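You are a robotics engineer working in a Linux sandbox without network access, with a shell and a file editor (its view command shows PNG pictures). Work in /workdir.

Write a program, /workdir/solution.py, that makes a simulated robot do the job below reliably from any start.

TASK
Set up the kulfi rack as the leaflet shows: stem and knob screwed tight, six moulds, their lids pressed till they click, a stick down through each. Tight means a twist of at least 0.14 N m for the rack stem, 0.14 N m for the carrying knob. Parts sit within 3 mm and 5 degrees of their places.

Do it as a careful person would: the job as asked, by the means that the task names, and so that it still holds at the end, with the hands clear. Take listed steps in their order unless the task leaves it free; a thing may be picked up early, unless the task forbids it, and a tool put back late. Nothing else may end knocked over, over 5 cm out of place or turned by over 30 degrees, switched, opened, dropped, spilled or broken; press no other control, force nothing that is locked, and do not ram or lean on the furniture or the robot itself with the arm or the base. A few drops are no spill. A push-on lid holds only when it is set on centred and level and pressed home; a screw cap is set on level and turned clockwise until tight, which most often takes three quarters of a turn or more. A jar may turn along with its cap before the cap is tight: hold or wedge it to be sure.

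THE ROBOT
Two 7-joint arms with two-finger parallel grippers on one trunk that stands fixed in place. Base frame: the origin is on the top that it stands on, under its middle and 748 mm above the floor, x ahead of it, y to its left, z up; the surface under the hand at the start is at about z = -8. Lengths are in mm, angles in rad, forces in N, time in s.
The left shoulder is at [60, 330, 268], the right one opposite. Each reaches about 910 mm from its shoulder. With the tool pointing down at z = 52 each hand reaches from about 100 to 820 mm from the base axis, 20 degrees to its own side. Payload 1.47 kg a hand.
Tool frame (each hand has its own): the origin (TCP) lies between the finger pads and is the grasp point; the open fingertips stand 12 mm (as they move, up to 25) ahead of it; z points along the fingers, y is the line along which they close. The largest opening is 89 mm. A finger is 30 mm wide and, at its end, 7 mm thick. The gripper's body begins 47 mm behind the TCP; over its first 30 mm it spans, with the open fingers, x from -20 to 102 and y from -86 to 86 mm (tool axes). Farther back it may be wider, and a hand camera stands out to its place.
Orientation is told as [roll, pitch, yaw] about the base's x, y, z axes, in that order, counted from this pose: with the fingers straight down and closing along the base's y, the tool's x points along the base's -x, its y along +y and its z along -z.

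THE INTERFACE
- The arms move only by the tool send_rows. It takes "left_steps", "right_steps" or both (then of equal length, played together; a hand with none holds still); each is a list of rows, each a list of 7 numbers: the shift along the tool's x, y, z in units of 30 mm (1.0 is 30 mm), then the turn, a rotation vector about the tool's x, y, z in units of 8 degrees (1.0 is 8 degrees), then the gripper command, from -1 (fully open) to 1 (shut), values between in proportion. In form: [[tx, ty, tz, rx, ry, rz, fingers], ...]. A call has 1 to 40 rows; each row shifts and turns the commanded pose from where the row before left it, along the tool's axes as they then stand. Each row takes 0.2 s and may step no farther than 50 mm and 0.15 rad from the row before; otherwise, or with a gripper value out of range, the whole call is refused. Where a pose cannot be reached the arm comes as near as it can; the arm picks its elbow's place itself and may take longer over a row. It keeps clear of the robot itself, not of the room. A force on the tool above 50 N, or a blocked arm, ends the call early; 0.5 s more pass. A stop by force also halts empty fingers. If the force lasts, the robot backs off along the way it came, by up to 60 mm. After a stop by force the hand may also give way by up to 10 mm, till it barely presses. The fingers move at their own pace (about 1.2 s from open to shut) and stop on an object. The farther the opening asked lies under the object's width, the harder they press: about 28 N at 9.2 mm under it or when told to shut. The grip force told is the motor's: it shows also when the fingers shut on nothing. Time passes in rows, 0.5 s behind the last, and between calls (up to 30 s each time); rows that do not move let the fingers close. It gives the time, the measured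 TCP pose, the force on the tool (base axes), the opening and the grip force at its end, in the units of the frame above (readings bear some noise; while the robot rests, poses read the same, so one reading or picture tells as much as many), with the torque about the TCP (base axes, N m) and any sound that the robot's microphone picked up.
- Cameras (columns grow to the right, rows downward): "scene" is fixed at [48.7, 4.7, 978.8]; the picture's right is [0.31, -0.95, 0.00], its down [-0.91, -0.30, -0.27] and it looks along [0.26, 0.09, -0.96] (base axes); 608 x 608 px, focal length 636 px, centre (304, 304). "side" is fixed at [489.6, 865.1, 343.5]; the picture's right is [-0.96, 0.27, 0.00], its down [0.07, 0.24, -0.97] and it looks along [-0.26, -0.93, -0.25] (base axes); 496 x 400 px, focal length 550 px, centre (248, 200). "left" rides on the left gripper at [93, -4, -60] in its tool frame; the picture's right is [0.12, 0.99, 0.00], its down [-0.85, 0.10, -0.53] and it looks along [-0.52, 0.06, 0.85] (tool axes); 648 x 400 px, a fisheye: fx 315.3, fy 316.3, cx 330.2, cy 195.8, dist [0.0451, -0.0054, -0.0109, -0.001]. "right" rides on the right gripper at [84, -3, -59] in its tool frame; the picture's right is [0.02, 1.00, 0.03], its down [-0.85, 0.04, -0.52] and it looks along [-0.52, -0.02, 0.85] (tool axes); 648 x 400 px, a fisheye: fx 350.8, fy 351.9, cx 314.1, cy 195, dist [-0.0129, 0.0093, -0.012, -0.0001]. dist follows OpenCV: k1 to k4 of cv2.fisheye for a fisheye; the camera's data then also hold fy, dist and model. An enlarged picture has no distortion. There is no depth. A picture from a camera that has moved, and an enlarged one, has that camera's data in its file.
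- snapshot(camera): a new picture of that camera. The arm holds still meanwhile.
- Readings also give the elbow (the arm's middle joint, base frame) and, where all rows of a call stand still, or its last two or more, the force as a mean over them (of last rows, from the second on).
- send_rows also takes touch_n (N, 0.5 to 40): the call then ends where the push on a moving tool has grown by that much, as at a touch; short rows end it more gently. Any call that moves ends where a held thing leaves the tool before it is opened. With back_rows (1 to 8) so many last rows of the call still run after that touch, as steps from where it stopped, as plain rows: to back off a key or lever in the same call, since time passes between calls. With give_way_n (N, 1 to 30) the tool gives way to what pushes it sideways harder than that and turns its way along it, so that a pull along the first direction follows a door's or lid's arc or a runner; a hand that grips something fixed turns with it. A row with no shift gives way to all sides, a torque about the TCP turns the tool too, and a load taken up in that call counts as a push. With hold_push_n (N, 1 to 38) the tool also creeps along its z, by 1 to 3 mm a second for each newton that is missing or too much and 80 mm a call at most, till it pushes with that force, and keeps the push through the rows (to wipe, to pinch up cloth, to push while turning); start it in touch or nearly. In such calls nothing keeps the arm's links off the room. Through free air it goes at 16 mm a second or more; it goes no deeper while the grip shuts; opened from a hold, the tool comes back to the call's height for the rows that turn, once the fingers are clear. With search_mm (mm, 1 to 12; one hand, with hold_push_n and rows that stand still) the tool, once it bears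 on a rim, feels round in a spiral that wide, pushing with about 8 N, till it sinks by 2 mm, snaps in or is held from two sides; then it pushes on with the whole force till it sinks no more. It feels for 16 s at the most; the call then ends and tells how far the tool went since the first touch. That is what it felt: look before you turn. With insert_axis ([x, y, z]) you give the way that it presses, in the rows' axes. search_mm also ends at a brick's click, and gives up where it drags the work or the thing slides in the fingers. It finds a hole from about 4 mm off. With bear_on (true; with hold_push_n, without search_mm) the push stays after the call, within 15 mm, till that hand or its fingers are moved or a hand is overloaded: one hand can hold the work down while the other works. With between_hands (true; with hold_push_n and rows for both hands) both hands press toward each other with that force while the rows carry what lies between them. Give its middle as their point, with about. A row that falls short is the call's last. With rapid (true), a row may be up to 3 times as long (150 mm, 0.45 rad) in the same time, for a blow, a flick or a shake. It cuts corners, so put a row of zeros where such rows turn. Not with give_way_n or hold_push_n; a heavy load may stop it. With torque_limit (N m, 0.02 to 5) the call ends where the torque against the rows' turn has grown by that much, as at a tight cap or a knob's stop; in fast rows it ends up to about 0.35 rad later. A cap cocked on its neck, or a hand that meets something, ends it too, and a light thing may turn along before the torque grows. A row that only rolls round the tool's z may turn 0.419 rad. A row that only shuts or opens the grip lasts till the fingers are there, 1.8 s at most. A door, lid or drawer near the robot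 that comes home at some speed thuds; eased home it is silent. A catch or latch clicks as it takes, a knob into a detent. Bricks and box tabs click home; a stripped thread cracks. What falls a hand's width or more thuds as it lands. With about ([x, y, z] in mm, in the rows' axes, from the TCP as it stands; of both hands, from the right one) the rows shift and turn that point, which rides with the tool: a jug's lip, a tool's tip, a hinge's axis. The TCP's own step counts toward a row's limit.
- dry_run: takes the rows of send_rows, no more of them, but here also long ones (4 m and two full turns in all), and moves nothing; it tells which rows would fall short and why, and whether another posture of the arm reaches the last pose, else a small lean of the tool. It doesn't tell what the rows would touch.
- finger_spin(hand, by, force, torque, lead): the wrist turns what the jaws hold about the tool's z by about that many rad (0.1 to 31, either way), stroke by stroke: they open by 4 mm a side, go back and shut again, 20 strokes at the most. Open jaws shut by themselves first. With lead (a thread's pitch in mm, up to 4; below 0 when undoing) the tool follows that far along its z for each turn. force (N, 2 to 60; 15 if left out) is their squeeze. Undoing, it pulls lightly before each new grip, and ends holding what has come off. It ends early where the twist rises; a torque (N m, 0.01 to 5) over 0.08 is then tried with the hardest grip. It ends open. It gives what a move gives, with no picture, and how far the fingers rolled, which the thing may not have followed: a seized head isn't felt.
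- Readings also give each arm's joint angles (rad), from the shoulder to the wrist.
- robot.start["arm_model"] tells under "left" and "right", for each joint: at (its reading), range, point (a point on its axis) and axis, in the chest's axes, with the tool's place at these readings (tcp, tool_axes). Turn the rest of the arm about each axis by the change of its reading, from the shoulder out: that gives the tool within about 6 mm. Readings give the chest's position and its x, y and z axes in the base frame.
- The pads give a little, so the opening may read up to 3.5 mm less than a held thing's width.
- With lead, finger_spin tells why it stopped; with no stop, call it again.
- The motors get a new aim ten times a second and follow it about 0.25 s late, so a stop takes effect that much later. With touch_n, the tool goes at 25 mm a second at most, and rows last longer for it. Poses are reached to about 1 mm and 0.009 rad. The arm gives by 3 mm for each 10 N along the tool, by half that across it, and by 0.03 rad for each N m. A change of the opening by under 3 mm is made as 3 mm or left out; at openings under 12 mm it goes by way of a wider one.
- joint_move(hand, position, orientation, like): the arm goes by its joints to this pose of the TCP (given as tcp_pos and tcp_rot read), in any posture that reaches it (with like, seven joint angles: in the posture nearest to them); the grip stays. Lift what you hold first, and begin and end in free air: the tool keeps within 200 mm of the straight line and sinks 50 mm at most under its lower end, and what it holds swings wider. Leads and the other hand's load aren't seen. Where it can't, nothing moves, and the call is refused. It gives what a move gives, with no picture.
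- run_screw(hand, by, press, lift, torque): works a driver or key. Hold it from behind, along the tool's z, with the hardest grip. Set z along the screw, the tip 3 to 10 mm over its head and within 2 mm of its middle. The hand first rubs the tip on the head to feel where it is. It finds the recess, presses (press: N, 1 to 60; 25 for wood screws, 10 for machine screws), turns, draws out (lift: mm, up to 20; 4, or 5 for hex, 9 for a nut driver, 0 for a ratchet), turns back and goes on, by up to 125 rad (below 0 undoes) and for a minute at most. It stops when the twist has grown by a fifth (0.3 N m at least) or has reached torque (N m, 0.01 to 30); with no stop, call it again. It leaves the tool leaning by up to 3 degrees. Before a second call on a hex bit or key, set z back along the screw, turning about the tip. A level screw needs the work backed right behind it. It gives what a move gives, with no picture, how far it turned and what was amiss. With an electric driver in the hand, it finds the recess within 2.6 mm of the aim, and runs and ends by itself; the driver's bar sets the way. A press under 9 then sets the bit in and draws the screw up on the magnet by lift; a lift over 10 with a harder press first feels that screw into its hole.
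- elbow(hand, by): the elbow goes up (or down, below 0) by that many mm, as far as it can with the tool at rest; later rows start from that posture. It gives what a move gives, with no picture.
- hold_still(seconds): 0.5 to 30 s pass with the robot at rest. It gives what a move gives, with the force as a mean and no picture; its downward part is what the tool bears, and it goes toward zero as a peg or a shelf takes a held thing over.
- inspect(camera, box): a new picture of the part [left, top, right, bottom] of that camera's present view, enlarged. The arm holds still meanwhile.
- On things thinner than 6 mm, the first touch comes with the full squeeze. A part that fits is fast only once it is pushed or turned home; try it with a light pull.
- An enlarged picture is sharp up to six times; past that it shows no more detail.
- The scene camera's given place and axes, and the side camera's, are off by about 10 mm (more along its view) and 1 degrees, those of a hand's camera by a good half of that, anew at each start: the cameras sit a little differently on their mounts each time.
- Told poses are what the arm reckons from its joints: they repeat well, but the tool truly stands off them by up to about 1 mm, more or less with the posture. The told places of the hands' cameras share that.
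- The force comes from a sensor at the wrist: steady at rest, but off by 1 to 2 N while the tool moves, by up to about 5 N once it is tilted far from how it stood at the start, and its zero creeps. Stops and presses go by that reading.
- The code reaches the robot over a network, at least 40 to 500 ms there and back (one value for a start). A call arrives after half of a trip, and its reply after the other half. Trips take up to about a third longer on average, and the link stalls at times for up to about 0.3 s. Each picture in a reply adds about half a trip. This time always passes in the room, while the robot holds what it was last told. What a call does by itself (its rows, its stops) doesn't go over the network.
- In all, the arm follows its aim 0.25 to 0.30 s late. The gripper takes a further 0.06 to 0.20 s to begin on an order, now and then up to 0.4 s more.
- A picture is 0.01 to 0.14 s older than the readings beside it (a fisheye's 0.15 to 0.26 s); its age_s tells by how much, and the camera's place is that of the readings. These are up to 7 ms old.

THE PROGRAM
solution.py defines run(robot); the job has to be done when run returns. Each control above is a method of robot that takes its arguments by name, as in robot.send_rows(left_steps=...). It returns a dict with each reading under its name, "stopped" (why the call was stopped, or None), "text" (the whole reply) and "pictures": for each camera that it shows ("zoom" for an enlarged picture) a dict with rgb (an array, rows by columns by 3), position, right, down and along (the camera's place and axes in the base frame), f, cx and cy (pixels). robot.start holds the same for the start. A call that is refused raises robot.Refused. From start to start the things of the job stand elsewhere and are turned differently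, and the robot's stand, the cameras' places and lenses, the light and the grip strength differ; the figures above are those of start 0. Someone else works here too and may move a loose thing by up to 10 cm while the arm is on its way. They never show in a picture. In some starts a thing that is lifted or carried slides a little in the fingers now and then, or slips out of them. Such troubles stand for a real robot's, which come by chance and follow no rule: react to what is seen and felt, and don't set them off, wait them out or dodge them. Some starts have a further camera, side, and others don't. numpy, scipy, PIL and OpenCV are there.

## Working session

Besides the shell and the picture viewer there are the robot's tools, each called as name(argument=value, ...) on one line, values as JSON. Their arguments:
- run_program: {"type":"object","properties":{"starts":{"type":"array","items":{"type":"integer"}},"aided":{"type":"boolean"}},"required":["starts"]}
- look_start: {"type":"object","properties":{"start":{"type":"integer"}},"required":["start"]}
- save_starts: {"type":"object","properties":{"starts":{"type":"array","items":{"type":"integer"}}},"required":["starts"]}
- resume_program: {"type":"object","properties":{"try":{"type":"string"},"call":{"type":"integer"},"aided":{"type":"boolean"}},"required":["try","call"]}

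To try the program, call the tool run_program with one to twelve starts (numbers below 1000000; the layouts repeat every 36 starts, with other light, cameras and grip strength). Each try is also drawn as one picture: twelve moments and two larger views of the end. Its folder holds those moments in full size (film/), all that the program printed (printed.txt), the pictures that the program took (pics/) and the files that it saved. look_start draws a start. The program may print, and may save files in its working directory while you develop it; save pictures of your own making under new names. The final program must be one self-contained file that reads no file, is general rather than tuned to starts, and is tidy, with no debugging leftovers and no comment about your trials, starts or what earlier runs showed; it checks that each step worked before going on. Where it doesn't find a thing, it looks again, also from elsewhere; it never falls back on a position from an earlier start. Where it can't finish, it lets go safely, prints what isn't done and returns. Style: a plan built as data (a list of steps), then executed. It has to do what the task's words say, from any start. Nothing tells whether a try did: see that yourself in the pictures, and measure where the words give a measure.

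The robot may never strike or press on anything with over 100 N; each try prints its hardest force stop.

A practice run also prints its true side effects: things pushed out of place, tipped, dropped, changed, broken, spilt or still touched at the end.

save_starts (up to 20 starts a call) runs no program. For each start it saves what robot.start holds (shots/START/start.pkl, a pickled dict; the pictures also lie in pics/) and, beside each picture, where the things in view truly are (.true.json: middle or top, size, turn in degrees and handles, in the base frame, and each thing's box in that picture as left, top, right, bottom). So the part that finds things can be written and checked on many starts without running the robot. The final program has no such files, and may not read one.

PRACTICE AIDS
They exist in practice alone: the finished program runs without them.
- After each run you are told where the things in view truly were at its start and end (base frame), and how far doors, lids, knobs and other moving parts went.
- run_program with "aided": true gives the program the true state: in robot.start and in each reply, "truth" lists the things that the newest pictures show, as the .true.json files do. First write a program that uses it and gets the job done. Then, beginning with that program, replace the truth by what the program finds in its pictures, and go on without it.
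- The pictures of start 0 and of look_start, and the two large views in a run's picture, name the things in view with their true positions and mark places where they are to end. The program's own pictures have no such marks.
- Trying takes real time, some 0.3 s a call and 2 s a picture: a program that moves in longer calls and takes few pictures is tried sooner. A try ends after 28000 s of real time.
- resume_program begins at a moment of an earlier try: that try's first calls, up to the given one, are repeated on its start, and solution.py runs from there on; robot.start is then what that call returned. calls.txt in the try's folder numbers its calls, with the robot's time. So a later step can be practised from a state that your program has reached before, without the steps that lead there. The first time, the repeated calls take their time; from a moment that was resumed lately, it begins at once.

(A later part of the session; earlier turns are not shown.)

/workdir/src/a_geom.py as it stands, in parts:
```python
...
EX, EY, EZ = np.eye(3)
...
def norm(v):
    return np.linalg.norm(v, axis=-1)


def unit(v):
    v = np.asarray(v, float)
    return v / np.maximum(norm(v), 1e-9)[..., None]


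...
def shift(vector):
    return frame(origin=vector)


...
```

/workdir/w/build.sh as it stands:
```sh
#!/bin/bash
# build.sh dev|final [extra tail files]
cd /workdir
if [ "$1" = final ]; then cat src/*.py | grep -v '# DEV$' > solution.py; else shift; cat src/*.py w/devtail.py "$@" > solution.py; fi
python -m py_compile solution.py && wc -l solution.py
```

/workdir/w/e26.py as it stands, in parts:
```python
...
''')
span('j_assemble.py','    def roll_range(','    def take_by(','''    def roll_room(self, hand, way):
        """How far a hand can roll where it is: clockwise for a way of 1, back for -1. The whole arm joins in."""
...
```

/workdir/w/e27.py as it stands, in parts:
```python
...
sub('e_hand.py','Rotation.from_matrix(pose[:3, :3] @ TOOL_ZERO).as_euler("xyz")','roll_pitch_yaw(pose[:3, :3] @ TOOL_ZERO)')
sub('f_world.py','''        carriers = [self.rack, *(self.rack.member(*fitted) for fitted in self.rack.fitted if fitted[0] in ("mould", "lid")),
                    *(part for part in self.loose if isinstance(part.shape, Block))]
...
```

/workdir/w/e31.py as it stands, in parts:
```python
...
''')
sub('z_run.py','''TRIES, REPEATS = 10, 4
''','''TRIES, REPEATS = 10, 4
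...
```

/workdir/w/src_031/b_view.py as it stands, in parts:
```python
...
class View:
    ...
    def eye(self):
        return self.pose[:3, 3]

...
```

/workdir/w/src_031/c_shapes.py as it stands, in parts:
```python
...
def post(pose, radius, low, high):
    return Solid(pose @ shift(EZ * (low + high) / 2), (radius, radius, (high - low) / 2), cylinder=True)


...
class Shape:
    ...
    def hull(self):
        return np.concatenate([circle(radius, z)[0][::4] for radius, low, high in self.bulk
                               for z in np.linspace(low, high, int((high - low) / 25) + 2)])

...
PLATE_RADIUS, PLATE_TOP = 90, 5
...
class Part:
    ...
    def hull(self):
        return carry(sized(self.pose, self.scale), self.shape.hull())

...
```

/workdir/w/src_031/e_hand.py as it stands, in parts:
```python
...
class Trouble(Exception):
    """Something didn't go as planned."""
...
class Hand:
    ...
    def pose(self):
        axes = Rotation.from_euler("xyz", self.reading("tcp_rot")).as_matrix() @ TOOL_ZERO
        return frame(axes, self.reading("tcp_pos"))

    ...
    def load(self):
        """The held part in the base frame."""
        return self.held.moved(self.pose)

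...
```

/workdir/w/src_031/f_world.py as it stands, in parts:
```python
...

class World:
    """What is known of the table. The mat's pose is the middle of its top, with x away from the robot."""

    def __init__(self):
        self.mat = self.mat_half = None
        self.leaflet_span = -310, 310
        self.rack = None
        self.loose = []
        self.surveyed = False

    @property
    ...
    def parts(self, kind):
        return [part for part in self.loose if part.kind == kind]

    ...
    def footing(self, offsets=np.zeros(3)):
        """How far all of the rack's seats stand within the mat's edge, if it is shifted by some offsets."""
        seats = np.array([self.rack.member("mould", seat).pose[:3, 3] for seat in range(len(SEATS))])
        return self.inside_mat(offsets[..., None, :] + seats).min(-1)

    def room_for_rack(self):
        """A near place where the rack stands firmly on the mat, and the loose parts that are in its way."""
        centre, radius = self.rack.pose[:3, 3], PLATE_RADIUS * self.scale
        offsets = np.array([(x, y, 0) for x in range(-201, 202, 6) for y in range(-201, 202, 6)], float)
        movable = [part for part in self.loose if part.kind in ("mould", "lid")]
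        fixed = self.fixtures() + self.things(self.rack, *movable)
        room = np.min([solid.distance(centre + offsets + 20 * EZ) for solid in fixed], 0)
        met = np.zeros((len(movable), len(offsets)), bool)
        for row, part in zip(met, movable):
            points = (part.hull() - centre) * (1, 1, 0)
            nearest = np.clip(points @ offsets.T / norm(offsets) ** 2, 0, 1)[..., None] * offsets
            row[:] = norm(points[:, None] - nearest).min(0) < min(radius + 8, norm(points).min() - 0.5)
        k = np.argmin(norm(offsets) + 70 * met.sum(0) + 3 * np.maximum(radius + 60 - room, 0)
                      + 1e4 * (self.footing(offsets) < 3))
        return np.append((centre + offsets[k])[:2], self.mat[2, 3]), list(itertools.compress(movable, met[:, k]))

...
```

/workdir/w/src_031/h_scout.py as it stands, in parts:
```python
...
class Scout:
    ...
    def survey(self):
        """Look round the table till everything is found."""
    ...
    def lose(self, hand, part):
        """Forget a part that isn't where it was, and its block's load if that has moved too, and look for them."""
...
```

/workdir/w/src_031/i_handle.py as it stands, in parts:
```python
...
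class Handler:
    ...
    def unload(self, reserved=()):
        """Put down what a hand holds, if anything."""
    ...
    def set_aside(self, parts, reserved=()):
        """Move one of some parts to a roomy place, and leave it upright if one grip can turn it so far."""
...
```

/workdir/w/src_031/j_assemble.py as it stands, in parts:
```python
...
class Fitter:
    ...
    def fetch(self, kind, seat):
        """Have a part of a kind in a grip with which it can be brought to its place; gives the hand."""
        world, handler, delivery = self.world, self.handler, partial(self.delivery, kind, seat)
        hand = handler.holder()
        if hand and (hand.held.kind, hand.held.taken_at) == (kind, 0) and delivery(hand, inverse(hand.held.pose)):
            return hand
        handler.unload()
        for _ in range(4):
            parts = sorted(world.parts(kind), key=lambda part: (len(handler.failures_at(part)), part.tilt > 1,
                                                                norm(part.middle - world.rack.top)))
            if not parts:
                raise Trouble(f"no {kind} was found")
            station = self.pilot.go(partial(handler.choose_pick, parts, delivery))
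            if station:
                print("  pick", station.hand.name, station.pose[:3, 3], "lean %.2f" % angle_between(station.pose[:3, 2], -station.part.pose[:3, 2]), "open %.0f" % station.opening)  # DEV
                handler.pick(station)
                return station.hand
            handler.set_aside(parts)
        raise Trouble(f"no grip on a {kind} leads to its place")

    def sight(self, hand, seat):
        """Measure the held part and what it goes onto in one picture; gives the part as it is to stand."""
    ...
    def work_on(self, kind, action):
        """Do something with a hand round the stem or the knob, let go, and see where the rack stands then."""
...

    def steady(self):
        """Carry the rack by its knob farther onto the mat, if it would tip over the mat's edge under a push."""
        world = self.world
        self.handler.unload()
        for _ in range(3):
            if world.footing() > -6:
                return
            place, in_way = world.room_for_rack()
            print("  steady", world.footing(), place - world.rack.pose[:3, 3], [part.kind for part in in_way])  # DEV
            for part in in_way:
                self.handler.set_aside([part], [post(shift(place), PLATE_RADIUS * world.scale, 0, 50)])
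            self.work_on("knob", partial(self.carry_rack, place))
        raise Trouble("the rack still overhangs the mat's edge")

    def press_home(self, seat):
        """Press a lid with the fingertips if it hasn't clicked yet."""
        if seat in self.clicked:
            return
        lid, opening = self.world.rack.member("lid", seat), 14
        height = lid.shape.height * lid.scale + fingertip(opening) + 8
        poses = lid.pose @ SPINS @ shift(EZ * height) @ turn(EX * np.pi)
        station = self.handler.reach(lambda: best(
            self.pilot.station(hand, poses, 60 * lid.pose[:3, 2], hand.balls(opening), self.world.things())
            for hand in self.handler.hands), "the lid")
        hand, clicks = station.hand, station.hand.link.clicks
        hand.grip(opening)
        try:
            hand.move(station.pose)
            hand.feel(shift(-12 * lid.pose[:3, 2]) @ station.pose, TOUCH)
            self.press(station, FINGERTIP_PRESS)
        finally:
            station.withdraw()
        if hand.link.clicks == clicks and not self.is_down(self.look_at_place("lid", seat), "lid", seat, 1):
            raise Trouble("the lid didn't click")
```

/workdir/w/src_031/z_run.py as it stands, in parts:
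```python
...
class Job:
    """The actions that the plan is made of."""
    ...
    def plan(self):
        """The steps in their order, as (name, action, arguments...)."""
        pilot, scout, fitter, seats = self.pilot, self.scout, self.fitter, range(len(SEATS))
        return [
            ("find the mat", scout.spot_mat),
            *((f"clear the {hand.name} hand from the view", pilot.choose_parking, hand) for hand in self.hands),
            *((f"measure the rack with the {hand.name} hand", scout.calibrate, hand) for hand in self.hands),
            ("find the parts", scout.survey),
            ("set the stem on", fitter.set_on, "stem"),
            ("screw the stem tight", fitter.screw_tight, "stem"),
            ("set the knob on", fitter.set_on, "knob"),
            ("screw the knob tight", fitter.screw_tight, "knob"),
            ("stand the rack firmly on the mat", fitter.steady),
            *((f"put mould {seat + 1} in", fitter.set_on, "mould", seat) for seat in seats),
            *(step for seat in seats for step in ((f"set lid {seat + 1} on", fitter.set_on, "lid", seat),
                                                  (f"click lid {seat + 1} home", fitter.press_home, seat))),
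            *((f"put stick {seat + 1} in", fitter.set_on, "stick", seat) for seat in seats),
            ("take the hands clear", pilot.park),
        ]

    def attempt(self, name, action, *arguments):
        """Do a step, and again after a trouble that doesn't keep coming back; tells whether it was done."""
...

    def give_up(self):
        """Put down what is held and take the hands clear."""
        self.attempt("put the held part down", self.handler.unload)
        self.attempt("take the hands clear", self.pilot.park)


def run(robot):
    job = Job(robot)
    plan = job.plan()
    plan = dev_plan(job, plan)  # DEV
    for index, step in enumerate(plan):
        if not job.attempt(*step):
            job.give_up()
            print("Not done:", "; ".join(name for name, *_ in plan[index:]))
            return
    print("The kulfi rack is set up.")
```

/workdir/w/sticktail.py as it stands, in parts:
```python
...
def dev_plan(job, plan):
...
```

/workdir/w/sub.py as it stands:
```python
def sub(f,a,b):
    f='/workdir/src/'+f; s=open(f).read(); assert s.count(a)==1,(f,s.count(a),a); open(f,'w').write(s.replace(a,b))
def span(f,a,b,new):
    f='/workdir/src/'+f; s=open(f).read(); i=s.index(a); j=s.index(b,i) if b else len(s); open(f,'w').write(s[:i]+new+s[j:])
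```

View /workdir/runs/031_start251727/film.png

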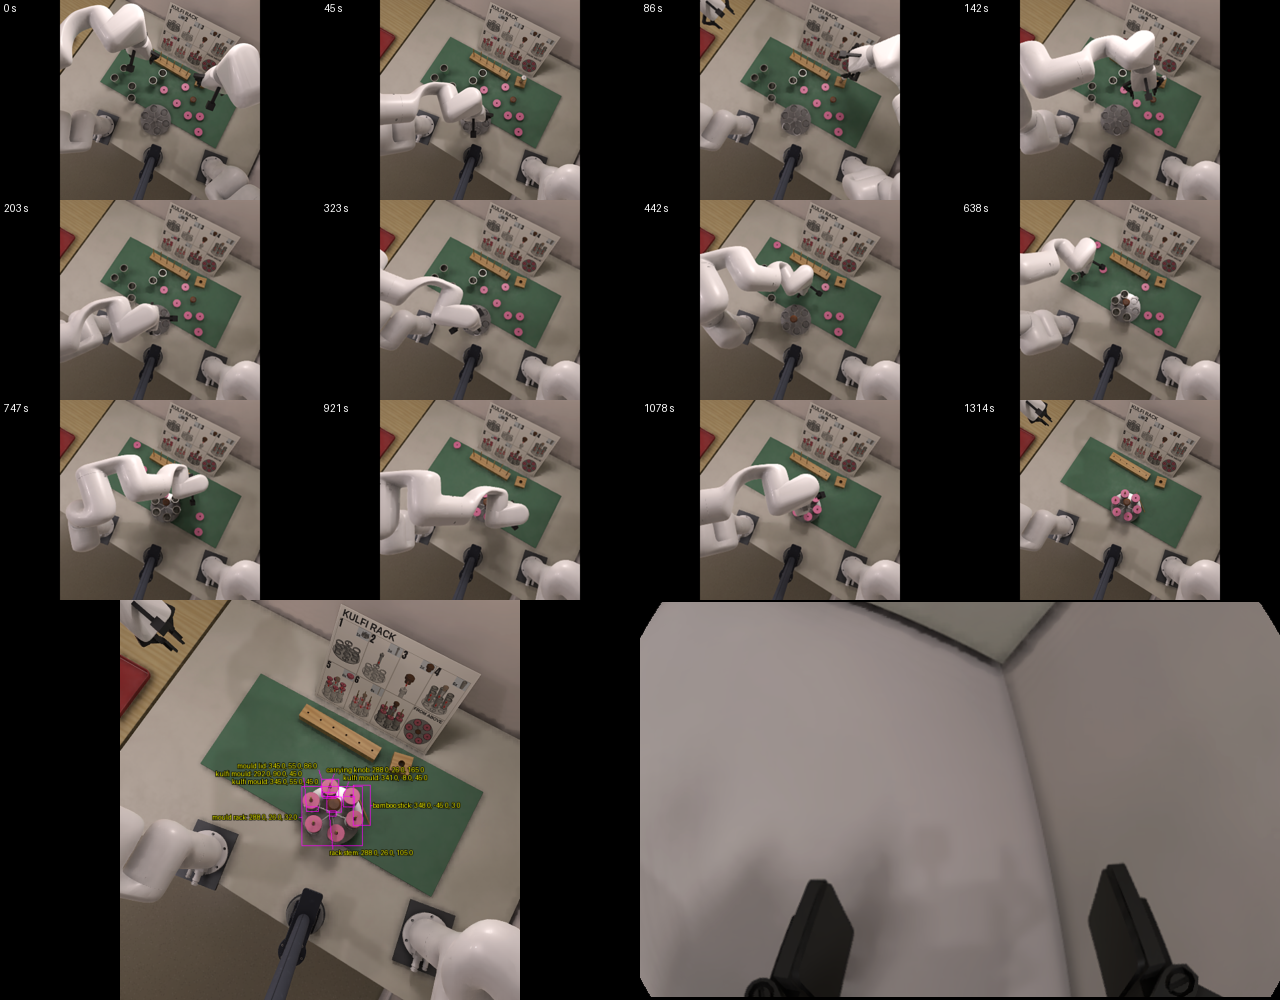

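View /workdir/runs/031_start693594/film.png

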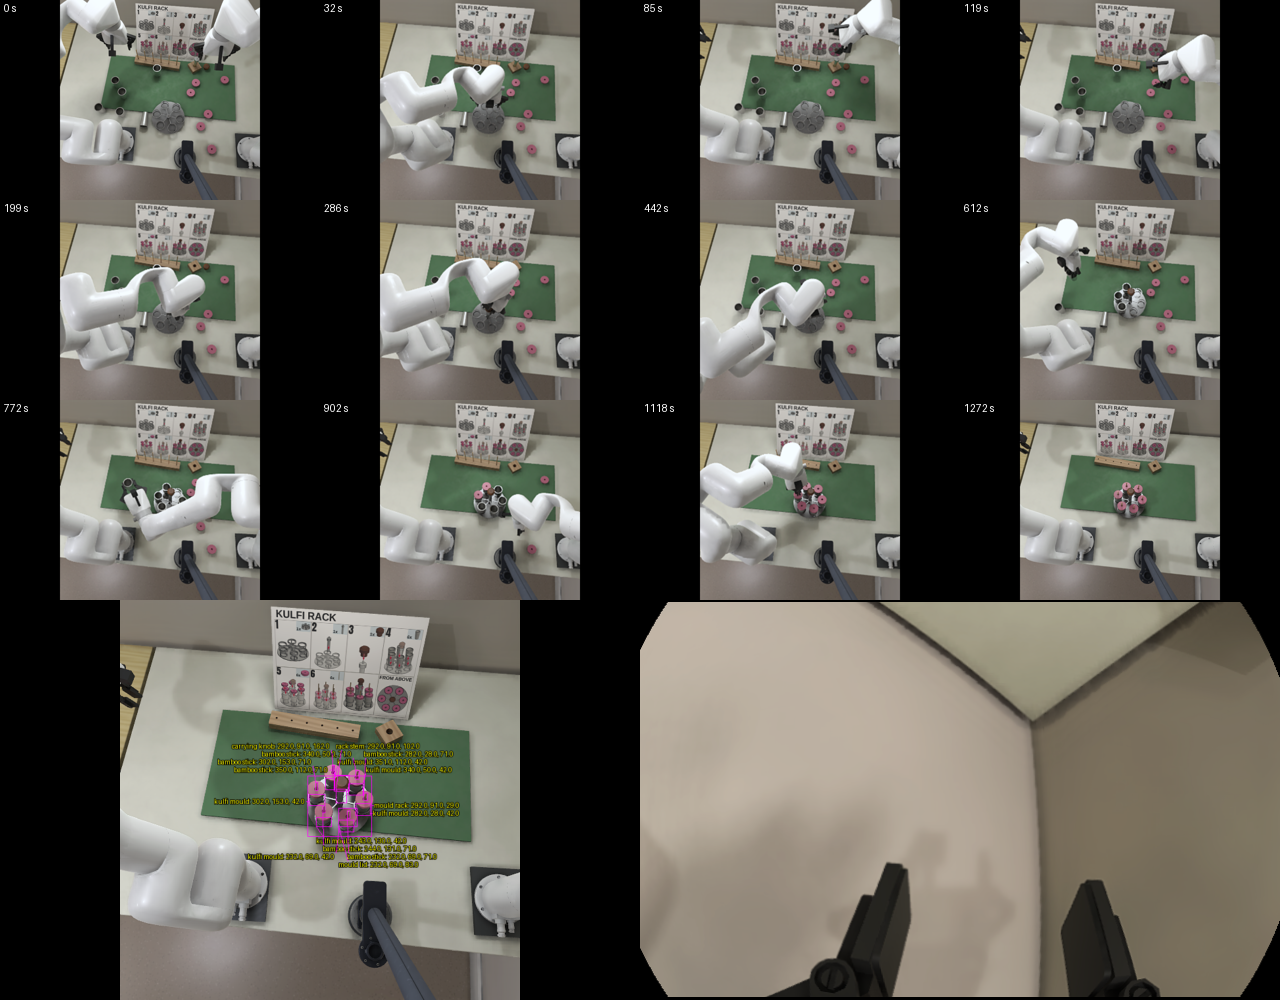

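```bash
cd /workdir/w; export OMP_NUM_THREADS=1; cat > e33.py <<'E'
from sub import *
sub('f_world.py','''    def room_for_rack(self):
        """A near place where the rack stands firmly on the mat, and the loose parts that are in its way."""
''','''    def off_rack(self, part, offsets=np.zeros(3)):
        """How far each point of a part lies outside the rack's rim, if the rack is shifted by some offsets."""
        spokes = part.hull() - self.rack.pose[:3, 3] - offsets[..., None, :]
        return norm(spokes[..., :2]) - PLATE_RADIUS * self.scale

    def room_for_rack(self, away_from):
        """A near, firm place for the rack on the mat, away from some parts, and the loose parts in its way."""
''')
sub('f_world.py','''        k = np.argmin(norm(offsets) + 70 * met.sum(0) + 3 * np.maximum(radius + 60 - room, 0)
                      + 1e4 * (self.footing(offsets) < 3))
''','''        crowding = sum(np.maximum(HAND_ROOM + 15 - self.off_rack(part, offsets).min(1), 0) for part in away_from)
        k = np.argmin(norm(offsets) + 70 * met.sum(0) + 3 * np.maximum(radius + 60 - room, 0) + 10 * crowding
                      + 1e4 * (self.footing(offsets) < 3))
''')
sub('f_world.py','''

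class World:''','''HAND_ROOM = 70      # what a hand needs between the rack and a part that lies beside it


class World:''')
sub('j_assemble.py','''            handler.set_aside(parts)
        raise Trouble(f"no grip on a {kind} leads to its place")
''','''            self.make_reachable(parts)
        raise Trouble(f"no grip on a {kind} leads to its place")

    def make_reachable(self, parts):
        """Move one of some parts to a roomy place, or else the rack away from one that lies close beside it."""
        try:
            self.handler.set_aside(parts)
        except NoWay:
            gaps = self.world.off_rack(parts[0])
            if not (self.world.rack.fitted and gaps.min() < HAND_ROOM and gaps.max() > 0):
                raise
            self.move_rack(parts[:1])
            self.scout.lose(self.pilot.working, parts[0])
''')
span('j_assemble.py','''    def steady(self):''','''    def press_home''','''    def move_rack(self, away_from=()):
        """Clear the way and carry the rack, by its knob or else its stem, to a firm place away from some parts."""
        world = self.world
        self.handler.unload()
        place, in_way = world.room_for_rack(away_from)
        print("  steady", world.footing(), place - world.rack.pose[:3, 3], [part.kind for part in in_way])  # DEV
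        for part in in_way:
            self.handler.set_aside([part], [post(shift(place), PLATE_RADIUS * world.scale, 0, 50)])
        self.work_on("knob" if ("knob", None) in world.rack.fitted else "stem", partial(self.carry_rack, place))

    def steady(self):
        """Carry the rack farther onto the mat, if it would tip over the mat's edge under a push."""
        for _ in range(3):
            if self.world.footing() > -6:
                return
            self.move_rack()
        raise Trouble("the rack still overhangs the mat's edge")

''')
sub('z_run.py','''            ("take the hands clear", pilot.park),
        ]
''','''        ]

    def ending(self):
        """The steps that follow however far the plan got."""
        return [("leave nothing in the hands", self.handler.unload), ("take the hands clear", self.pilot.park)]
''')
span('z_run.py','''
    def give_up(self):''',None,'''

def run(robot):
    job = Job(robot)
    to_do = job.plan()
    to_do = dev_plan(job, to_do)  # DEV
    while to_do and job.attempt(*to_do[0]):
        to_do.pop(0)
    to_do += [step for step in job.ending() if not job.attempt(*step)]
    print("Not done: " + "; ".join(name for name, *_ in to_do) if to_do else "The kulfi rack is set up.")
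''')
E
python e33.py; sed -n 1,16p ../src/f_world.py; tail -50 ../src/z_run.py; echo "UNTIL = 'find the parts'" > _tail.py; ./build.sh dev w/_tail.py; cat sticktail.py; cat droptail.py; tail -5 ../runs/031_start251727/calls.txt | cut -c1-200
```

```text
# ---------------------------------------------------------------- the room

SHOULDERS = (shift((60, 330, 0)), shift((60, -330, 0)))
ROBOT_BODY = [*(post(np.eye(4), *piece) for piece in ((57, -20, 55), (45, 55, 85), (22, 85, 130), (44, 130, 1400))),
              box(np.eye(4), (-95, -28, 78), (72, 28, 115)), box(np.eye(4), (-400, -100, -20), (-30, 100, 1400)),
              *(post(foot, radius, 0, top) for foot in SHOULDERS for radius, top in ((66, 11), (52, 150)))]
HAND_ROOM = 70      # what a hand needs between the rack and a part that lies beside it


class World:
    """What is known of the table. The mat's pose is the middle of its top, with x away from the robot."""

    def __init__(self):
        self.mat = self.mat_half = None
        self.scout = Scout(link, self.pilot)
        self.handler = Handler(self.scout)
        self.fitter = Fitter(self.handler)

    def plan(self):
        """The steps in their order, as (name, action, arguments...)."""
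        pilot, scout, fitter, seats = self.pilot, self.scout, self.fitter, range(len(SEATS))
        return [
            ("find the mat", scout.spot_mat),
            *((f"clear the {hand.name} hand from the view", pilot.choose_parking, hand) for hand in self.hands),
            *((f"measure the rack with the {hand.name} hand", scout.calibrate, hand) for hand in self.hands),
            ("find the parts", scout.survey),
            ("set the stem on", fitter.set_on, "stem"),
            ("screw the stem tight", fitter.screw_tight, "stem"),
            ("set the knob on", fitter.set_on, "knob"),
            ("screw the knob tight", fitter.screw_tight, "knob"),
            ("stand the rack firmly on the mat", fitter.steady),
            *((f"put mould {seat + 1} in", fitter.set_on, "mould", seat) for seat in seats),
            *(step for seat in seats for step in ((f"set lid {seat + 1} on", fitter.set_on, "lid", seat),
                                                  (f"click lid {seat + 1} home", fitter.press_home, seat))),
            *((f"put stick {seat + 1} in", fitter.set_on, "stick", seat) for seat in seats),
        ]

    def ending(self):
        """The steps that follow however far the plan got."""
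        return [("leave nothing in the hands", self.handler.unload), ("take the hands clear", self.pilot.park)]

    def attempt(self, name, action, *arguments):
        """Do a step, and again after a trouble that doesn't keep coming back; tells whether it was done."""
        troubles = []
        while len(troubles) < TRIES and all(troubles.count(trouble) < REPEATS for trouble in troubles):
            try:
                self.handler.recover()
                action(*arguments)
                dev_state(self, name)  # DEV
                return True
            except (Trouble, *FIT_ERRORS) as trouble:
                troubles.append(str(trouble))
                print(f"{name}: {trouble}")
        return False


def run(robot):
    job = Job(robot)
    to_do = job.plan()
    to_do = dev_plan(job, to_do)  # DEV
    while to_do and job.attempt(*to_do[0]):
        to_do.pop(0)
    to_do += [step for step in job.ending() if not job.attempt(*step)]
    print("Not done: " + "; ".join(name for name, *_ in to_do) if to_do else "The kulfi rack is set up.")
2362 solution.py

# ---- practice only: how to pinch a lying stick
UNTIL = 'find the parts'
_plan = dev_plan
def dev_plan(job, plan):
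    def trial():
        H, w = job.handler, job.world
        sticks = sorted(w.parts('stick'), key=lambda p: abs(p.middle[1]))
        H.set_aside(sticks[:3])
        part = [p for p in w.parts('stick') if p.lying][0]
        V = [(1.5, 2.5, 0, 0), (np.pi / 2, 2.5, 0, 0), (np.pi / 2, 7, 0, 0), (np.pi / 2, 7, 1.5, 0), (np.pi / 2, 7, 3, 0), (np.pi / 2, 7, 0, 7), (np.pi / 2, 7, 1.5, 7)]
        for rnd in range(4):
            hands = job.hands[::1 if rnd < 2 else -1]
            for hand in hands:
                st = job.pilot.go(lambda: H.grasp(hand, part, -np.pi / 2))
                if st: break
            for k, (lean, deep, preload, back) in enumerate(V):
                hand.grip(st.opening if rnd % 2 == 0 else part.width + 7)
                st2 = H.grasp(hand, part, -lean)
                if not st2: print('nograsp'); continue
                grip = inverse(part.pose) @ st2.pose
                hand.move(shift(0.6 * st2.rise) @ st2.pose); hand.settle()
                if not job.scout.examine(hand, part, LIKELY): return print('lost')
                goal = part.pose @ shift(-EZ * back) @ grip
                hand.move(shift(EZ * 14) @ goal, stride=10)
                r = hand.feel(shift(-deep * EZ) @ goal, TOUCH + 1); z0 = hand.pose[2, 3]
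                if preload: hand.send([(0, 0, preload, 0, 0, 0)])
                f0 = hand.reading('ft_force')[2]
                hand.opening = 0; r2 = hand.send(np.zeros((1, 6))); w1, z1, f1 = hand.width, hand.pose[2, 3], hand.reading('ft_force')[2]
                hand.send([(0, 0, -8, 0, 0, 0)]); w2 = hand.width
                print('TRIAL', k, hand.name, rnd % 2, 'touch' if r['stopped'] else '-', 'z %.1f dz %.1f f %.0f %.0f w %.1f %.1f' % (z0 - goal[2, 3], z1 - z0, f0, f1, w1, w2), 'roll %.3f pitch %.3f' % (hand.pose[2, 1], hand.pose[2, 0]), (r2['stopped'] or '')[30:90])
                hand.send([(0, 0, 7 - preload, 0, 0, 0)]); hand.grip(st.opening); hand.move(shift(EZ * 50) @ hand.pose)
    return _plan(job, plan) + [('trial', trial)]

# ---- practice only: let go of chosen parts at chosen moments
DROPS = {}
def _install():
    dice = np.random.default_rng(int(time.time() * 1000) % 100000)
    _pick, _sight, _set = Handler.pick, Fitter.sight, Fitter.set_on
    todo = {'stem': 1, 'knob': 2, 'mould': 1, 'lid': 2, 'stick': 3}; late = []
    def let_go(hand, why):
        tilt = dice.normal(size=3) * (0.12, 0.25, 0.1)
        try: hand.move(shift((*dice.normal(size=2) * 9, 12)) @ hand.pose @ turn(tilt))
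        except NoWay: pass
        kind = hand.held.kind; hand.grip(hand.held.width + 12); hand.settle(); hand.grip(0)
        T = hand.link.call('snapshot', camera='scene').get('truth', [])
        print('DROP', kind, why, hand.load.middle, [(t['name'][-5:], t['centre'], t['tilt']) for t in T if t.get('tilt', 0) > 8 and 'leaf' not in t['name']])
        raise Trouble('dropped %d' % sum(todo.values()))
    def pick(self, station):
        _pick(self, station); kind = station.part.kind
        if todo[kind] and not late and station.part.tilt < 0.3:
            todo[kind] -= 1
            if dice.random() < 0.3 and kind in ('lid', 'stick', 'mould'): late.append(kind)
            else: let_go(station.hand, 'early')
    def sight(self, hand, seat):
        if late and late.pop() == hand.held.kind: let_go(hand, 'late')
        return _sight(self, hand, seat)
    Handler.pick, Fitter.sight = pick, sight
_install()
def _carry_on():
    _survey, _attempt = Scout.survey, Job.attempt
    def survey(self):
        _survey(self)
        for kind in self.missing(): print('GAVEUP', kind); COUNTS[kind] -= 1
    def attempt(self, name, action, *a):
        f = self.world.rack.fitted if self.world.rack else []
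        if action == self.fitter.set_on and JOINTS[a[0]].host and (JOINTS[a[0]].host, (a + (None,))[1]) not in f: return True
        if action == self.fitter.screw_tight and (a[0], None) not in f: return True
        if action == self.fitter.steady and ('knob', None) not in f: return True
        if action == self.fitter.press_home and ('lid', a[0]) not in f: return True
        if not _attempt(self, name, action, *a): print('FAILED', name)
        return True
    Scout.survey, Job.attempt = survey, attempt
_carry_on()
711 1276.1 s hold_still
712 1276.3 s inspect
713 1308.2 s send_rows
714 1312.1 s joint_move
715 1313.5 s send_rows
```

```bash
cd /workdir/w; export OMP_NUM_THREADS=1; cat > e34.py <<'E'
from sub import *
span('j_assemble.py','''        try:
            self.handler.set_aside(parts)''','''    def sight(''','''        world, part = self.world, parts[0]
        try:
            self.handler.set_aside(parts)
        except NoWay:
            gaps = world.off_rack(part)
            if not (world.rack.fitted and part in world.loose and gaps.min() < HAND_ROOM and gaps.max() > 0):
                raise
            self.move_rack([part])
            self.scout.lose(self.pilot.working, part)

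''')
E
python e34.py; ./build.sh dev w/_tail.py
```

```text
2363 solution.py
```

run_program(starts=[251727], aided=true)

```text
start 251727: the program ran to its end; ended at 169 s after 102 calls; force stops 0; side effects: none; picture: runs/032_start251727/film.png
truly, at the start (base frame, mm): mould rack middle [198.0, 58.0, 30.0], turned -91.0 degrees; kulfi mould middle [260.0, 221.0, 40.0], turned 161.0 degrees; bamboo stick middle [507.0, -23.0, 68.0], turned 78.0 degrees; kulfi mould middle [324.0, 243.0, 40.0], turned 162.0 degrees; bamboo stick middle [520.0, 21.0, 68.0], turned 78.0 degrees; kulfi mould middle [396.0, 145.0, 40.0], turned 169.0 degrees; bamboo stick middle [526.0, 66.0, 68.0], turned 78.0 degrees; kulfi mould middle [336.0, 355.0, 40.0], turned -143.0 degrees; bamboo stick middle [535.0, 111.0, 68.0], turned 78.0 degrees; kulfi mould middle [457.0, 109.0, 40.0], turned -31.0 degrees; bamboo stick middle [549.0, 154.0, 68.0], turned 78.0 degrees; kulfi mould middle [408.0, 327.0, 40.0], turned 153.0 degrees; bamboo stick middle [554.0, 200.0, 68.0], turned 78.0 degrees; rack stem middle [501.0, -116.0, 60.0], turned -53.0 degrees; carrying knob middle [383.0, -107.0, 17.0], turned -146.0 degrees; mould lid middle [286.0, -109.0, 9.0], turned 29.0 degrees
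truly, at the end (base frame, mm): mould rack middle [198.0, 58.0, 30.0], turned -91.0 degrees; kulfi mould middle [260.0, 221.0, 40.0], turned 161.0 degrees; bamboo stick middle [507.0, -23.0, 68.0], turned 78.0 degrees; kulfi mould middle [324.0, 243.0, 40.0], turned 162.0 degrees; bamboo stick middle [520.0, 21.0, 68.0], turned 78.0 degrees; kulfi mould middle [396.0, 145.0, 40.0], turned 169.0 degrees; bamboo stick middle [526.0, 66.0, 68.0], turned 78.0 degrees; kulfi mould middle [336.0, 355.0, 40.0], turned -143.0 degrees; bamboo stick middle [535.0, 111.0, 68.0], turned 78.0 degrees; kulfi mould middle [457.0, 109.0, 40.0], turned -31.0 degrees; bamboo stick middle [549.0, 154.0, 68.0], turned 78.0 degrees; kulfi mould middle [408.0, 327.0, 40.0], turned 153.0 degrees; bamboo stick middle [554.0, 200.0, 68.0], turned 78.0 degrees; rack stem middle [501.0, -116.0, 60.0], turned -53.0 degrees; carrying knob middle [383.0, -107.0, 17.0], turned -146.0 degrees; mould lid middle [286.0, -109.0, 9.0], turned 29.0 degrees
 1.7 -2.4  7.9] share 0.96 True
survey [554.9 284.   19.4] None left ['mould']
survey [387.6 313.8  19.4] None left ['mould']
   examine mould [407.3 326.8  39.4] tilt 0.1 moved [-0.5 -0.3  1.1] share 0.98 True
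   examine mould [335.7 354.7  39.6] tilt 0.1 moved [ 0.1 -0.1  0.6] share 0.98 True
== [find the parts] call 101 sim 162 real 138 cpu 38
== [leave nothing in the hands] call 101 sim 162 real 138 cpu 38
== [take the hands clear] call 102 sim 169 real 140 cpu 38
The kulfi rack is set up.
```

```bash
cd /workdir/w; export OMP_NUM_THREADS=1; cat > t66.py <<'E'
import pickle,base64,numpy as np,os
L,S=pickle.load(open('/workdir/runs/032_start251727/log.pkl','rb')); st=S[-1]
pose,scale,_=st['rack']; a=np.radians(27); P=np.eye(4); P[:2,:2]=[[np.cos(a),-np.sin(a)],[np.sin(a),np.cos(a)]]; P[:3,3]=288,26,st['mat'][2,3]
st['rack']=P,scale,[('stem',None),('knob',None)]+[(k,s) for k in ('mould','lid','stick') for s in range(6)][:-1]
st['loose']=[p for p in st['loose'] if 'block' in p[0]]; st['tag']='put stick 5 in'; st['call']=715; print(pose,P,scale,len(st['loose']))
open('_tail.py','w').write('RESUME = pickle.loads(base64.b64decode(%r))\n'%base64.b64encode(pickle.dumps(st)).decode())
E
python t66.py; ./build.sh dev w/_tail.py
```

```text
[[ 8.75309681e-01 -4.79152728e-01 -6.51584695e-02  1.99743087e+02]
 [ 4.80832496e-01  8.76728544e-01  1.21314284e-02  5.72160796e+01]
 [ 5.13134830e-02 -4.19490663e-02  9.97801184e-01 -2.66400456e+00]
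 [ 0.00000000e+00  0.00000000e+00  0.00000000e+00  1.00000000e+00]] [[  0.89100652  -0.4539905    0.         288.        ]
 [  0.4539905    0.89100652   0.          26.        ]
 [  0.           0.           1.          -0.56535717]
 [  0.           0.           0.           1.        ]] 0.9893344704112712 2
2363 solution.py
```

resume_program(try="031_start251727", call=715, aided=false)

```text
start 251727: the program ran to its end; ended at 1622 s after 148 calls; force stops 0; side effects: none; picture: runs/033_start251727/film.png
truly, at the start (base frame, mm): mould rack middle [198.0, 58.0, 30.0], turned -91.0 degrees; kulfi mould middle [260.0, 221.0, 40.0], turned 161.0 degrees; bamboo stick middle [507.0, -23.0, 68.0], turned 78.0 degrees; kulfi mould middle [324.0, 243.0, 40.0], turned 162.0 degrees; bamboo stick middle [520.0, 21.0, 68.0], turned 78.0 degrees; kulfi mould middle [396.0, 145.0, 40.0], turned 169.0 degrees; bamboo stick middle [526.0, 66.0, 68.0], turned 78.0 degrees; kulfi mould middle [336.0, 355.0, 40.0], turned -143.0 degrees; bamboo stick middle [535.0, 111.0, 68.0], turned 78.0 degrees; kulfi mould middle [457.0, 109.0, 40.0], turned -31.0 degrees; bamboo stick middle [549.0, 154.0, 68.0], turned 78.0 degrees; kulfi mould middle [408.0, 327.0, 40.0], turned 153.0 degrees; bamboo stick middle [554.0, 200.0, 68.0], turned 78.0 degrees; rack stem middle [501.0, -116.0, 60.0], turned -53.0 degrees; carrying knob middle [383.0, -107.0, 17.0], turned -146.0 degrees; mould lid middle [286.0, -109.0, 9.0], turned 29.0 degrees
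truly, at the end (base frame, mm): mould rack middle [289.0, 26.0, 32.0], turned -93.0 degrees; kulfi mould middle [236.0, 61.0, 45.0], turned -3.0 degrees; bamboo stick middle [344.0, 55.0, 73.0], turned 118.0 degrees; kulfi mould middle [233.0, -4.0, 45.0], turned 66.0 degrees; bamboo stick middle [292.0, 89.0, 73.0], turned -12.0 degrees; kulfi mould middle [345.0, 55.0, 45.0], turned -94.0 degrees; bamboo stick middle [235.0, 61.0, 73.0], turned 107.0 degrees; kulfi mould middle [342.0, -8.0, 45.0], turned -107.0 degrees; bamboo stick middle [233.0, -4.0, 73.0], turned 90.0 degrees; kulfi mould middle [292.0, 89.0, 45.0], turned -26.0 degrees; bamboo stick middle [342.0, -8.0, 73.0], turned -70.0 degrees; kulfi mould middle [285.0, -37.0, 45.0], turned 150.0 degrees; bamboo stick middle [285.0, -37.0, 73.0], turned 85.0 degrees; rack stem middle [289.0, 26.0, 105.0], turned -126.0 degrees; carrying knob middle [289.0, 26.0, 165.0], turned 134.0 degrees; mould lid middle [345.0, 55.0, 86.0], turned 34.0 degrees
moved [-0.5  0.4  0.6] share 0.90 True
   rack [287.9  26.2  -0.7] [-0.1  0.  27.2] share 0.38
   held foot [ 0.1  0.  -0.5] turn 0.5 share 0.65
   host [0. 0. 0.] share 0.00
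   rests at 2.1 [-1.1  0.6  0.7]
   examine stick [341.3  -7.6  71.6] tilt 0.5 moved [0.3 0.7 0. ] share 0.85 True
== [put stick 6 in] call 861 sim 1616 real 362 cpu 147
== [leave nothing in the hands] call 861 sim 1616 real 362 cpu 147
== [take the hands clear] call 863 sim 1622 real 365 cpu 147
The kulfi rack is set up.
```

```bash
cd /workdir; grep -v '^\s*$' runs/033_start251727/printed.txt | cut -c1-200; ls runs/033_start251727/pics | tail -12
```

```text
   examine stick [337.6  -7.6  71.6] tilt 3.4 moved [-7.2  2.1 -0.2] share 0.36 False
survey [487.3 -64.5  19.4] None left ['stick']
survey [ 456.5 -241.8   19.4] None left ['stick']
survey [ 289.  -212.7   19.4] None left ['stick']
survey [ 131.3 -185.4   19.4] None left ['stick']
survey [162.1  -8.   19.4] None left ['stick']
survey [319.8 -35.4  19.4] None left ['stick']
survey [518.1 112.9  19.4] None left ['stick']
survey [350.6 142.   19.4] None left ['stick']
survey [548.9 290.2  19.4] None left ['stick']
survey [381.4 319.3  19.4] None left ['stick']
survey [223.7 346.7  19.4] None left ['stick']
survey [192.9 169.3  19.4] None left ['stick']
   examine stick [509.  -22.1  67.8] tilt 0.7 moved [ 0.4 -1.6 -0. ] share 0.29 False
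   examine stick [517.2  23.7  67.8] tilt 1.2 moved [-2.3  1.  -0. ] share 0.07 False
   examine stick [531.3  65.2  67.7] tilt 4.3 moved [ 7.3 -5.6 -0.3] share 0.23 False
   examine stick [537.1 108.7  67.7] tilt 3.5 moved [-0.6 -7.5 -0.2] share 0.09 False
   examine stick [546.9 154.3  67.8] tilt 2.4 moved [ 0.1 -5.1 -0.1] share 0.19 False
   examine stick [556.5 201.   67.9] tilt 0.3 moved [ 0.2 -0.5 -0. ] share 0.09 False
   fallen stick False [209.6 -64.9   3.6] [ 0.8 -0.6  0. ] score 0.22 True
   examine stick [209.4 -65.    2.7] tilt 88.7 moved [-0.4 -0.3 -1.1] share 0.85 True
   fallen stick False [ 259.3 -101.6    4.8] [ 0.8 -0.6  0. ] score 0.08 False
   fallen stick False [ 259.6 -101.9    4.2] [ 0.8 -0.6 -0. ] score 0.08 False
  aside right [171.6 -29.1  27.4] lean 1.00 open 12
   examine stick [208.8 -64.    3.7] tilt 89.8 moved [-0.6  1.2  1.8] share 0.94 True
survey [ 395.5 -241.5   19.4] None right ['stick']
survey [ 395.5 -241.5   19.4] 0.0 right ['stick']
survey [ 395.5 -241.5   19.4] 1.5707963267948966 right ['stick']
survey [ 395.5 -241.5   19.4] 3.141592653589793 right ['stick']
survey [ 395.5 -241.5   19.4] 4.71238898038469 right ['stick']
   examine stick [509.1 -22.1  67.8] tilt 0.7 moved [ 0.6 -1.6 -0. ] share 0.25 False
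   examine stick [517.4  23.7  67.8] tilt 0.9 moved [-1.9  0.7 -0. ] share 0.07 False
   examine stick [531.8  64.8  67.7] tilt 4.8 moved [ 8.2 -6.3 -0.4] share 0.25 False
   examine stick [537.3 110.9  67.8] tilt 1.2 moved [-0.1 -2.8 -0. ] share 0.08 False
   examine stick [545.1 155.7  67.8] tilt 1.9 moved [-3.7 -2.2 -0.1] share 0.21 False
   examine stick [556.5 200.4  67.8] tilt 0.8 moved [ 0.2 -1.7 -0. ] share 0.07 False
   fallen stick False [ 396.9 -242.9    2.3] [-0.2  1.   0. ] score 0.27 True
   examine stick [ 396.6 -243.2    2. ] tilt 90.1 moved [-0.5 -0.3 -0.4] share 0.89 True
   fallen stick False [ 396.9 -243.5    2.2] [-0.2  1.   0. ] score 0.26 False
   fallen stick False [ 390.3 -205.2    3. ] [-0.2  1.   0. ] score 0.13 False
   fallen stick False [ 387.1 -188.     2.4] [ 0.2 -1.  -0. ] score 0.10 False
  pick right [ 387.7 -190.3   25.5] lean 1.57 open 19
   examine stick [ 396.5 -242.5    2.7] tilt 89.8 moved [-0.5  0.4  0.6] share 0.90 True
   rack [287.9  26.2  -0.7] [-0.1  0.  27.2] share 0.38
   held foot [ 0.1  0.  -0.5] turn 0.5 share 0.65
   host [0. 0. 0.] share 0.00
   rests at 2.1 [-1.1  0.6  0.7]
   examine stick [341.3  -7.6  71.6] tilt 0.5 moved [0.3 0.7 0. ] share 0.85 True
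== [put stick 6 in] call 861 sim 1616 real 362 cpu 147
== [leave nothing in the hands] call 861 sim 1616 real 362 cpu 147
== [take the hands clear] call 863 sim 1622 real 365 cpu 147
The kulfi rack is set up.
900_zoom.json
900_zoom.png
903_zoom.json
903_zoom.png
908_zoom.json
908_zoom.png
916_zoom.json
916_zoom.png
919_zoom.json
919_zoom.png
926_zoom.json
926_zoom.png
```

```bash
cd /workdir/w; export OMP_NUM_THREADS=1; cat > crowdtail.py <<'E'

# ---- practice only: put the rack right beside the lying stick first
_plan = dev_plan
def dev_plan(job, plan):
    def crowd():
        w, F = job.world, job.fitter
        job.scout.lost_near = np.array([209., -65, 0]); job.scout.survey()
        s = w.parts('stick')[0]; n = unit(np.cross(s.pose[:3, 2], EZ)); n *= np.sign(n @ (w.rack.top - s.middle))
        place = np.append((s.middle + n * (PLATE_RADIUS * w.scale + 4))[:2], w.mat[2, 3]); print('CROWD', s.middle, place)
        F.work_on('knob', partial(F.carry_rack, place))
        job.scout.lose(job.pilot.working, s); print('GAP', [w.off_rack(p).min() for p in w.parts('stick')])
    return [('crowd', crowd)] + _plan(job, plan)
E
./build.sh dev w/_tail.py w/crowdtail.py
```

```text
2375 solution.py
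```

resume_program(try="031_start251727", call=715, aided=false)

```text
start 251727: the program ran to its end; ended at 1882 s after 276 calls; force stops 0; side effects: none; picture: runs/034_start251727/film.png
truly, at the start (base frame, mm): mould rack middle [198.0, 58.0, 30.0], turned -91.0 degrees; kulfi mould middle [260.0, 221.0, 40.0], turned 161.0 degrees; bamboo stick middle [507.0, -23.0, 68.0], turned 78.0 degrees; kulfi mould middle [324.0, 243.0, 40.0], turned 162.0 degrees; bamboo stick middle [520.0, 21.0, 68.0], turned 78.0 degrees; kulfi mould middle [396.0, 145.0, 40.0], turned 169.0 degrees; bamboo stick middle [526.0, 66.0, 68.0], turned 78.0 degrees; kulfi mould middle [336.0, 355.0, 40.0], turned -143.0 degrees; bamboo stick middle [535.0, 111.0, 68.0], turned 78.0 degrees; kulfi mould middle [457.0, 109.0, 40.0], turned -31.0 degrees; bamboo stick middle [549.0, 154.0, 68.0], turned 78.0 degrees; kulfi mould middle [408.0, 327.0, 40.0], turned 153.0 degrees; bamboo stick middle [554.0, 200.0, 68.0], turned 78.0 degrees; rack stem middle [501.0, -116.0, 60.0], turned -53.0 degrees; carrying knob middle [383.0, -107.0, 17.0], turned -146.0 degrees; mould lid middle [286.0, -109.0, 9.0], turned 29.0 degrees
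truly, at the end (base frame, mm): mould rack middle [312.0, 78.0, 32.0], turned -93.0 degrees; kulfi mould middle [258.0, 112.0, 45.0], turned -2.0 degrees; bamboo stick middle [368.0, 106.0, 73.0], turned 118.0 degrees; kulfi mould middle [256.0, 48.0, 45.0], turned 66.0 degrees; bamboo stick middle [315.0, 141.0, 73.0], turned -12.0 degrees; kulfi mould middle [368.0, 106.0, 45.0], turned -94.0 degrees; bamboo stick middle [258.0, 113.0, 73.0], turned 107.0 degrees; kulfi mould middle [365.0, 44.0, 45.0], turned -107.0 degrees; bamboo stick middle [256.0, 48.0, 73.0], turned 91.0 degrees; kulfi mould middle [315.0, 141.0, 45.0], turned -26.0 degrees; bamboo stick middle [365.0, 43.0, 73.0], turned -110.0 degrees; kulfi mould middle [308.0, 15.0, 45.0], turned 150.0 degrees; bamboo stick middle [308.0, 15.0, 73.0], turned 85.0 degrees; rack stem middle [312.0, 78.0, 105.0], turned -125.0 degrees; carrying knob middle [312.0, 78.0, 165.0], turned 134.0 degrees; mould lid middle [368.0, 106.0, 86.0], turned 35.0 degrees
e it found no way there; nothing moved
   rack [311.7  78.4   0.1] [ 0.1  0.  27.1] share 0.53
   held foot [-0.1 -0.6  1.1] turn 0.4 share 0.67
   host [0. 0. 0.] share 0.00
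   rests at 1.5 [-1.6 -0.2  1.8]
   examine stick [365.3  44.5  72.2] tilt 0.8 moved [0.9 1.5 0. ] share 0.64 True
== [put stick 6 in] call 987 sim 1872 real 579 cpu 183
== [leave nothing in the hands] call 987 sim 1872 real 579 cpu 183
== [take the hands clear] call 990 sim 1882 real 583 cpu 183
The kulfi rack is set up.
```

```bash
cd /workdir; grep -v '^\s*$' runs/034_start251727/printed.txt | grep -v 'False$' | cut -c1-200
```

```text
survey [209.  -65.   19.4] None left ['stick']
survey [209.  -65.   19.4] 0.0 left ['stick']
survey [209.  -65.   19.4] 1.5707963267948966 left ['stick']
survey [209.  -65.   19.4] 3.141592653589793 left ['stick']
survey [209.  -65.   19.4] 4.71238898038469 left ['stick']
   fallen stick False [210.1 -65.    1.6] [ 0.8 -0.6  0. ] score 0.22 True
   examine stick [209.6 -64.7   2.1] tilt 89.0 moved [-0.9 -0.2  0.4] share 0.93 True
CROWD [210.1 -65.    1.6] [264.8  10.3  -0.6]
   examine knob [288.7  26.2 164.9] tilt 0.1 moved [0.7 0.2 0.7] share 0.91 True
   rack [265.7   9.9  -0.2] [ 0.   0.1 27.3] share 0.51
survey [210.1 -65.   19.4] None left ['stick']
survey [210.1 -65.   19.4] 0.0 left ['stick']
survey [210.1 -65.   19.4] 1.5707963267948966 left ['stick']
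survey [210.1 -65.   19.4] 3.141592653589793 left ['stick']
survey [210.1 -65.   19.4] 4.71238898038469 left ['stick']
   fallen stick False [210.  -65.4   1.6] [ 0.8 -0.6  0. ] score 0.19 True
   examine stick [209.9 -65.2   2.1] tilt 89.6 moved [-0.4 -0.2  0.5] share 0.91 True
GAP [np.float64(2.4961685175258594)]
== [crowd] call 807 sim 1482 real 171 cpu 51
  steady -14.098746901255822 [45.  69.  -0.3] []
   examine knob [266.    9.9 164.5] tilt 0.1 moved [-0.1 -0.1 -0. ] share 0.88 True
   rack [311.3  78.   -0.1] [ 0.1  0.1 27.4] share 0.51
survey [210.  -65.4  19.4] None left ['stick']
survey [210.  -65.4  19.4] 0.0 left ['stick']
survey [210.  -65.4  19.4] 1.5707963267948966 left ['stick']
survey [210.  -65.4  19.4] 3.141592653589793 left ['stick']
survey [210.  -65.4  19.4] 4.71238898038469 left ['stick']
   fallen stick False [210.3 -65.    1.7] [ 0.8 -0.6  0. ] score 0.24 True
   examine stick [209.8 -65.    1.9] tilt 89.3 moved [-0.9 -0.5  0.2] share 0.89 True
  aside left [169.4 -35.4  20.2] lean 1.80 open 19
   examine stick [209.7 -64.6   2.3] tilt 90.5 moved [-0.4  0.8  0.9] share 0.59 True
survey [ 294.5 -121.5   19.4] None left ['stick']
survey [ 294.5 -121.5   19.4] 0.0 left ['stick']
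survey [ 294.5 -121.5   19.4] 1.5707963267948966 left ['stick']
survey [ 294.5 -121.5   19.4] 3.141592653589793 left ['stick']
survey [ 294.5 -121.5   19.4] 4.71238898038469 left ['stick']
   fallen stick False [ 294.4 -122.8    2.5] [ 0.9 -0.3 -0. ] score 0.27 True
   examine stick [ 294.1 -123.4    2.4] tilt 90.1 moved [-0.2 -0.4 -0.1] share 0.90 True
  pick left [ 244.3 -104.3   25.5] lean 1.57 open 19
   examine stick [ 293.8 -123.1    2.8] tilt 89.8 moved [-0.7 -0.5  0.5] share 0.89 True
put stick 6 in: the stick has slipped out
  #923 t=1745.1 joint_move ['stopped (left hand): the held thing left the tool; the commanded pose is now the measured one']
put stick 6 in: stopped (left hand): the held thing left the tool; the commanded pose is now the measured one
survey [ 294.1 -122.4   19.4] None left ['stick']
survey [ 294.1 -122.4   19.4] 0.0 left ['stick']
survey [ 294.1 -122.4   19.4] 1.5707963267948966 left ['stick']
survey [ 294.1 -122.4   19.4] 3.141592653589793 left ['stick']
survey [ 294.1 -122.4   19.4] 4.71238898038469 left ['stick']
   fallen stick False [ 283.8 -119.1    2.7] [ 0.9 -0.3 -0. ] score 0.26 True
   examine stick [ 283.  -119.6    2.6] tilt 90.5 moved [-0.7 -0.3 -0.2] share 0.90 True
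  pick left [ 233.6 -101.2   25.6] lean 1.57 open 19
   examine stick [ 282.9 -119.4    3.1] tilt 89.8 moved [-1.  -0.5  0.3] share 0.88 True
  #973 REFUSED joint_move it found no way there; nothing moved
   rack [311.7  78.4   0.1] [ 0.1  0.  27.1] share 0.53
   held foot [-0.1 -0.6  1.1] turn 0.4 share 0.67
   host [0. 0. 0.] share 0.00
   rests at 1.5 [-1.6 -0.2  1.8]
   examine stick [365.3  44.5  72.2] tilt 0.8 moved [0.9 1.5 0. ] share 0.64 True
== [put stick 6 in] call 987 sim 1872 real 579 cpu 183
== [leave nothing in the hands] call 987 sim 1872 real 579 cpu 183
== [take the hands clear] call 990 sim 1882 real 583 cpu 183
The kulfi rack is set up.
```

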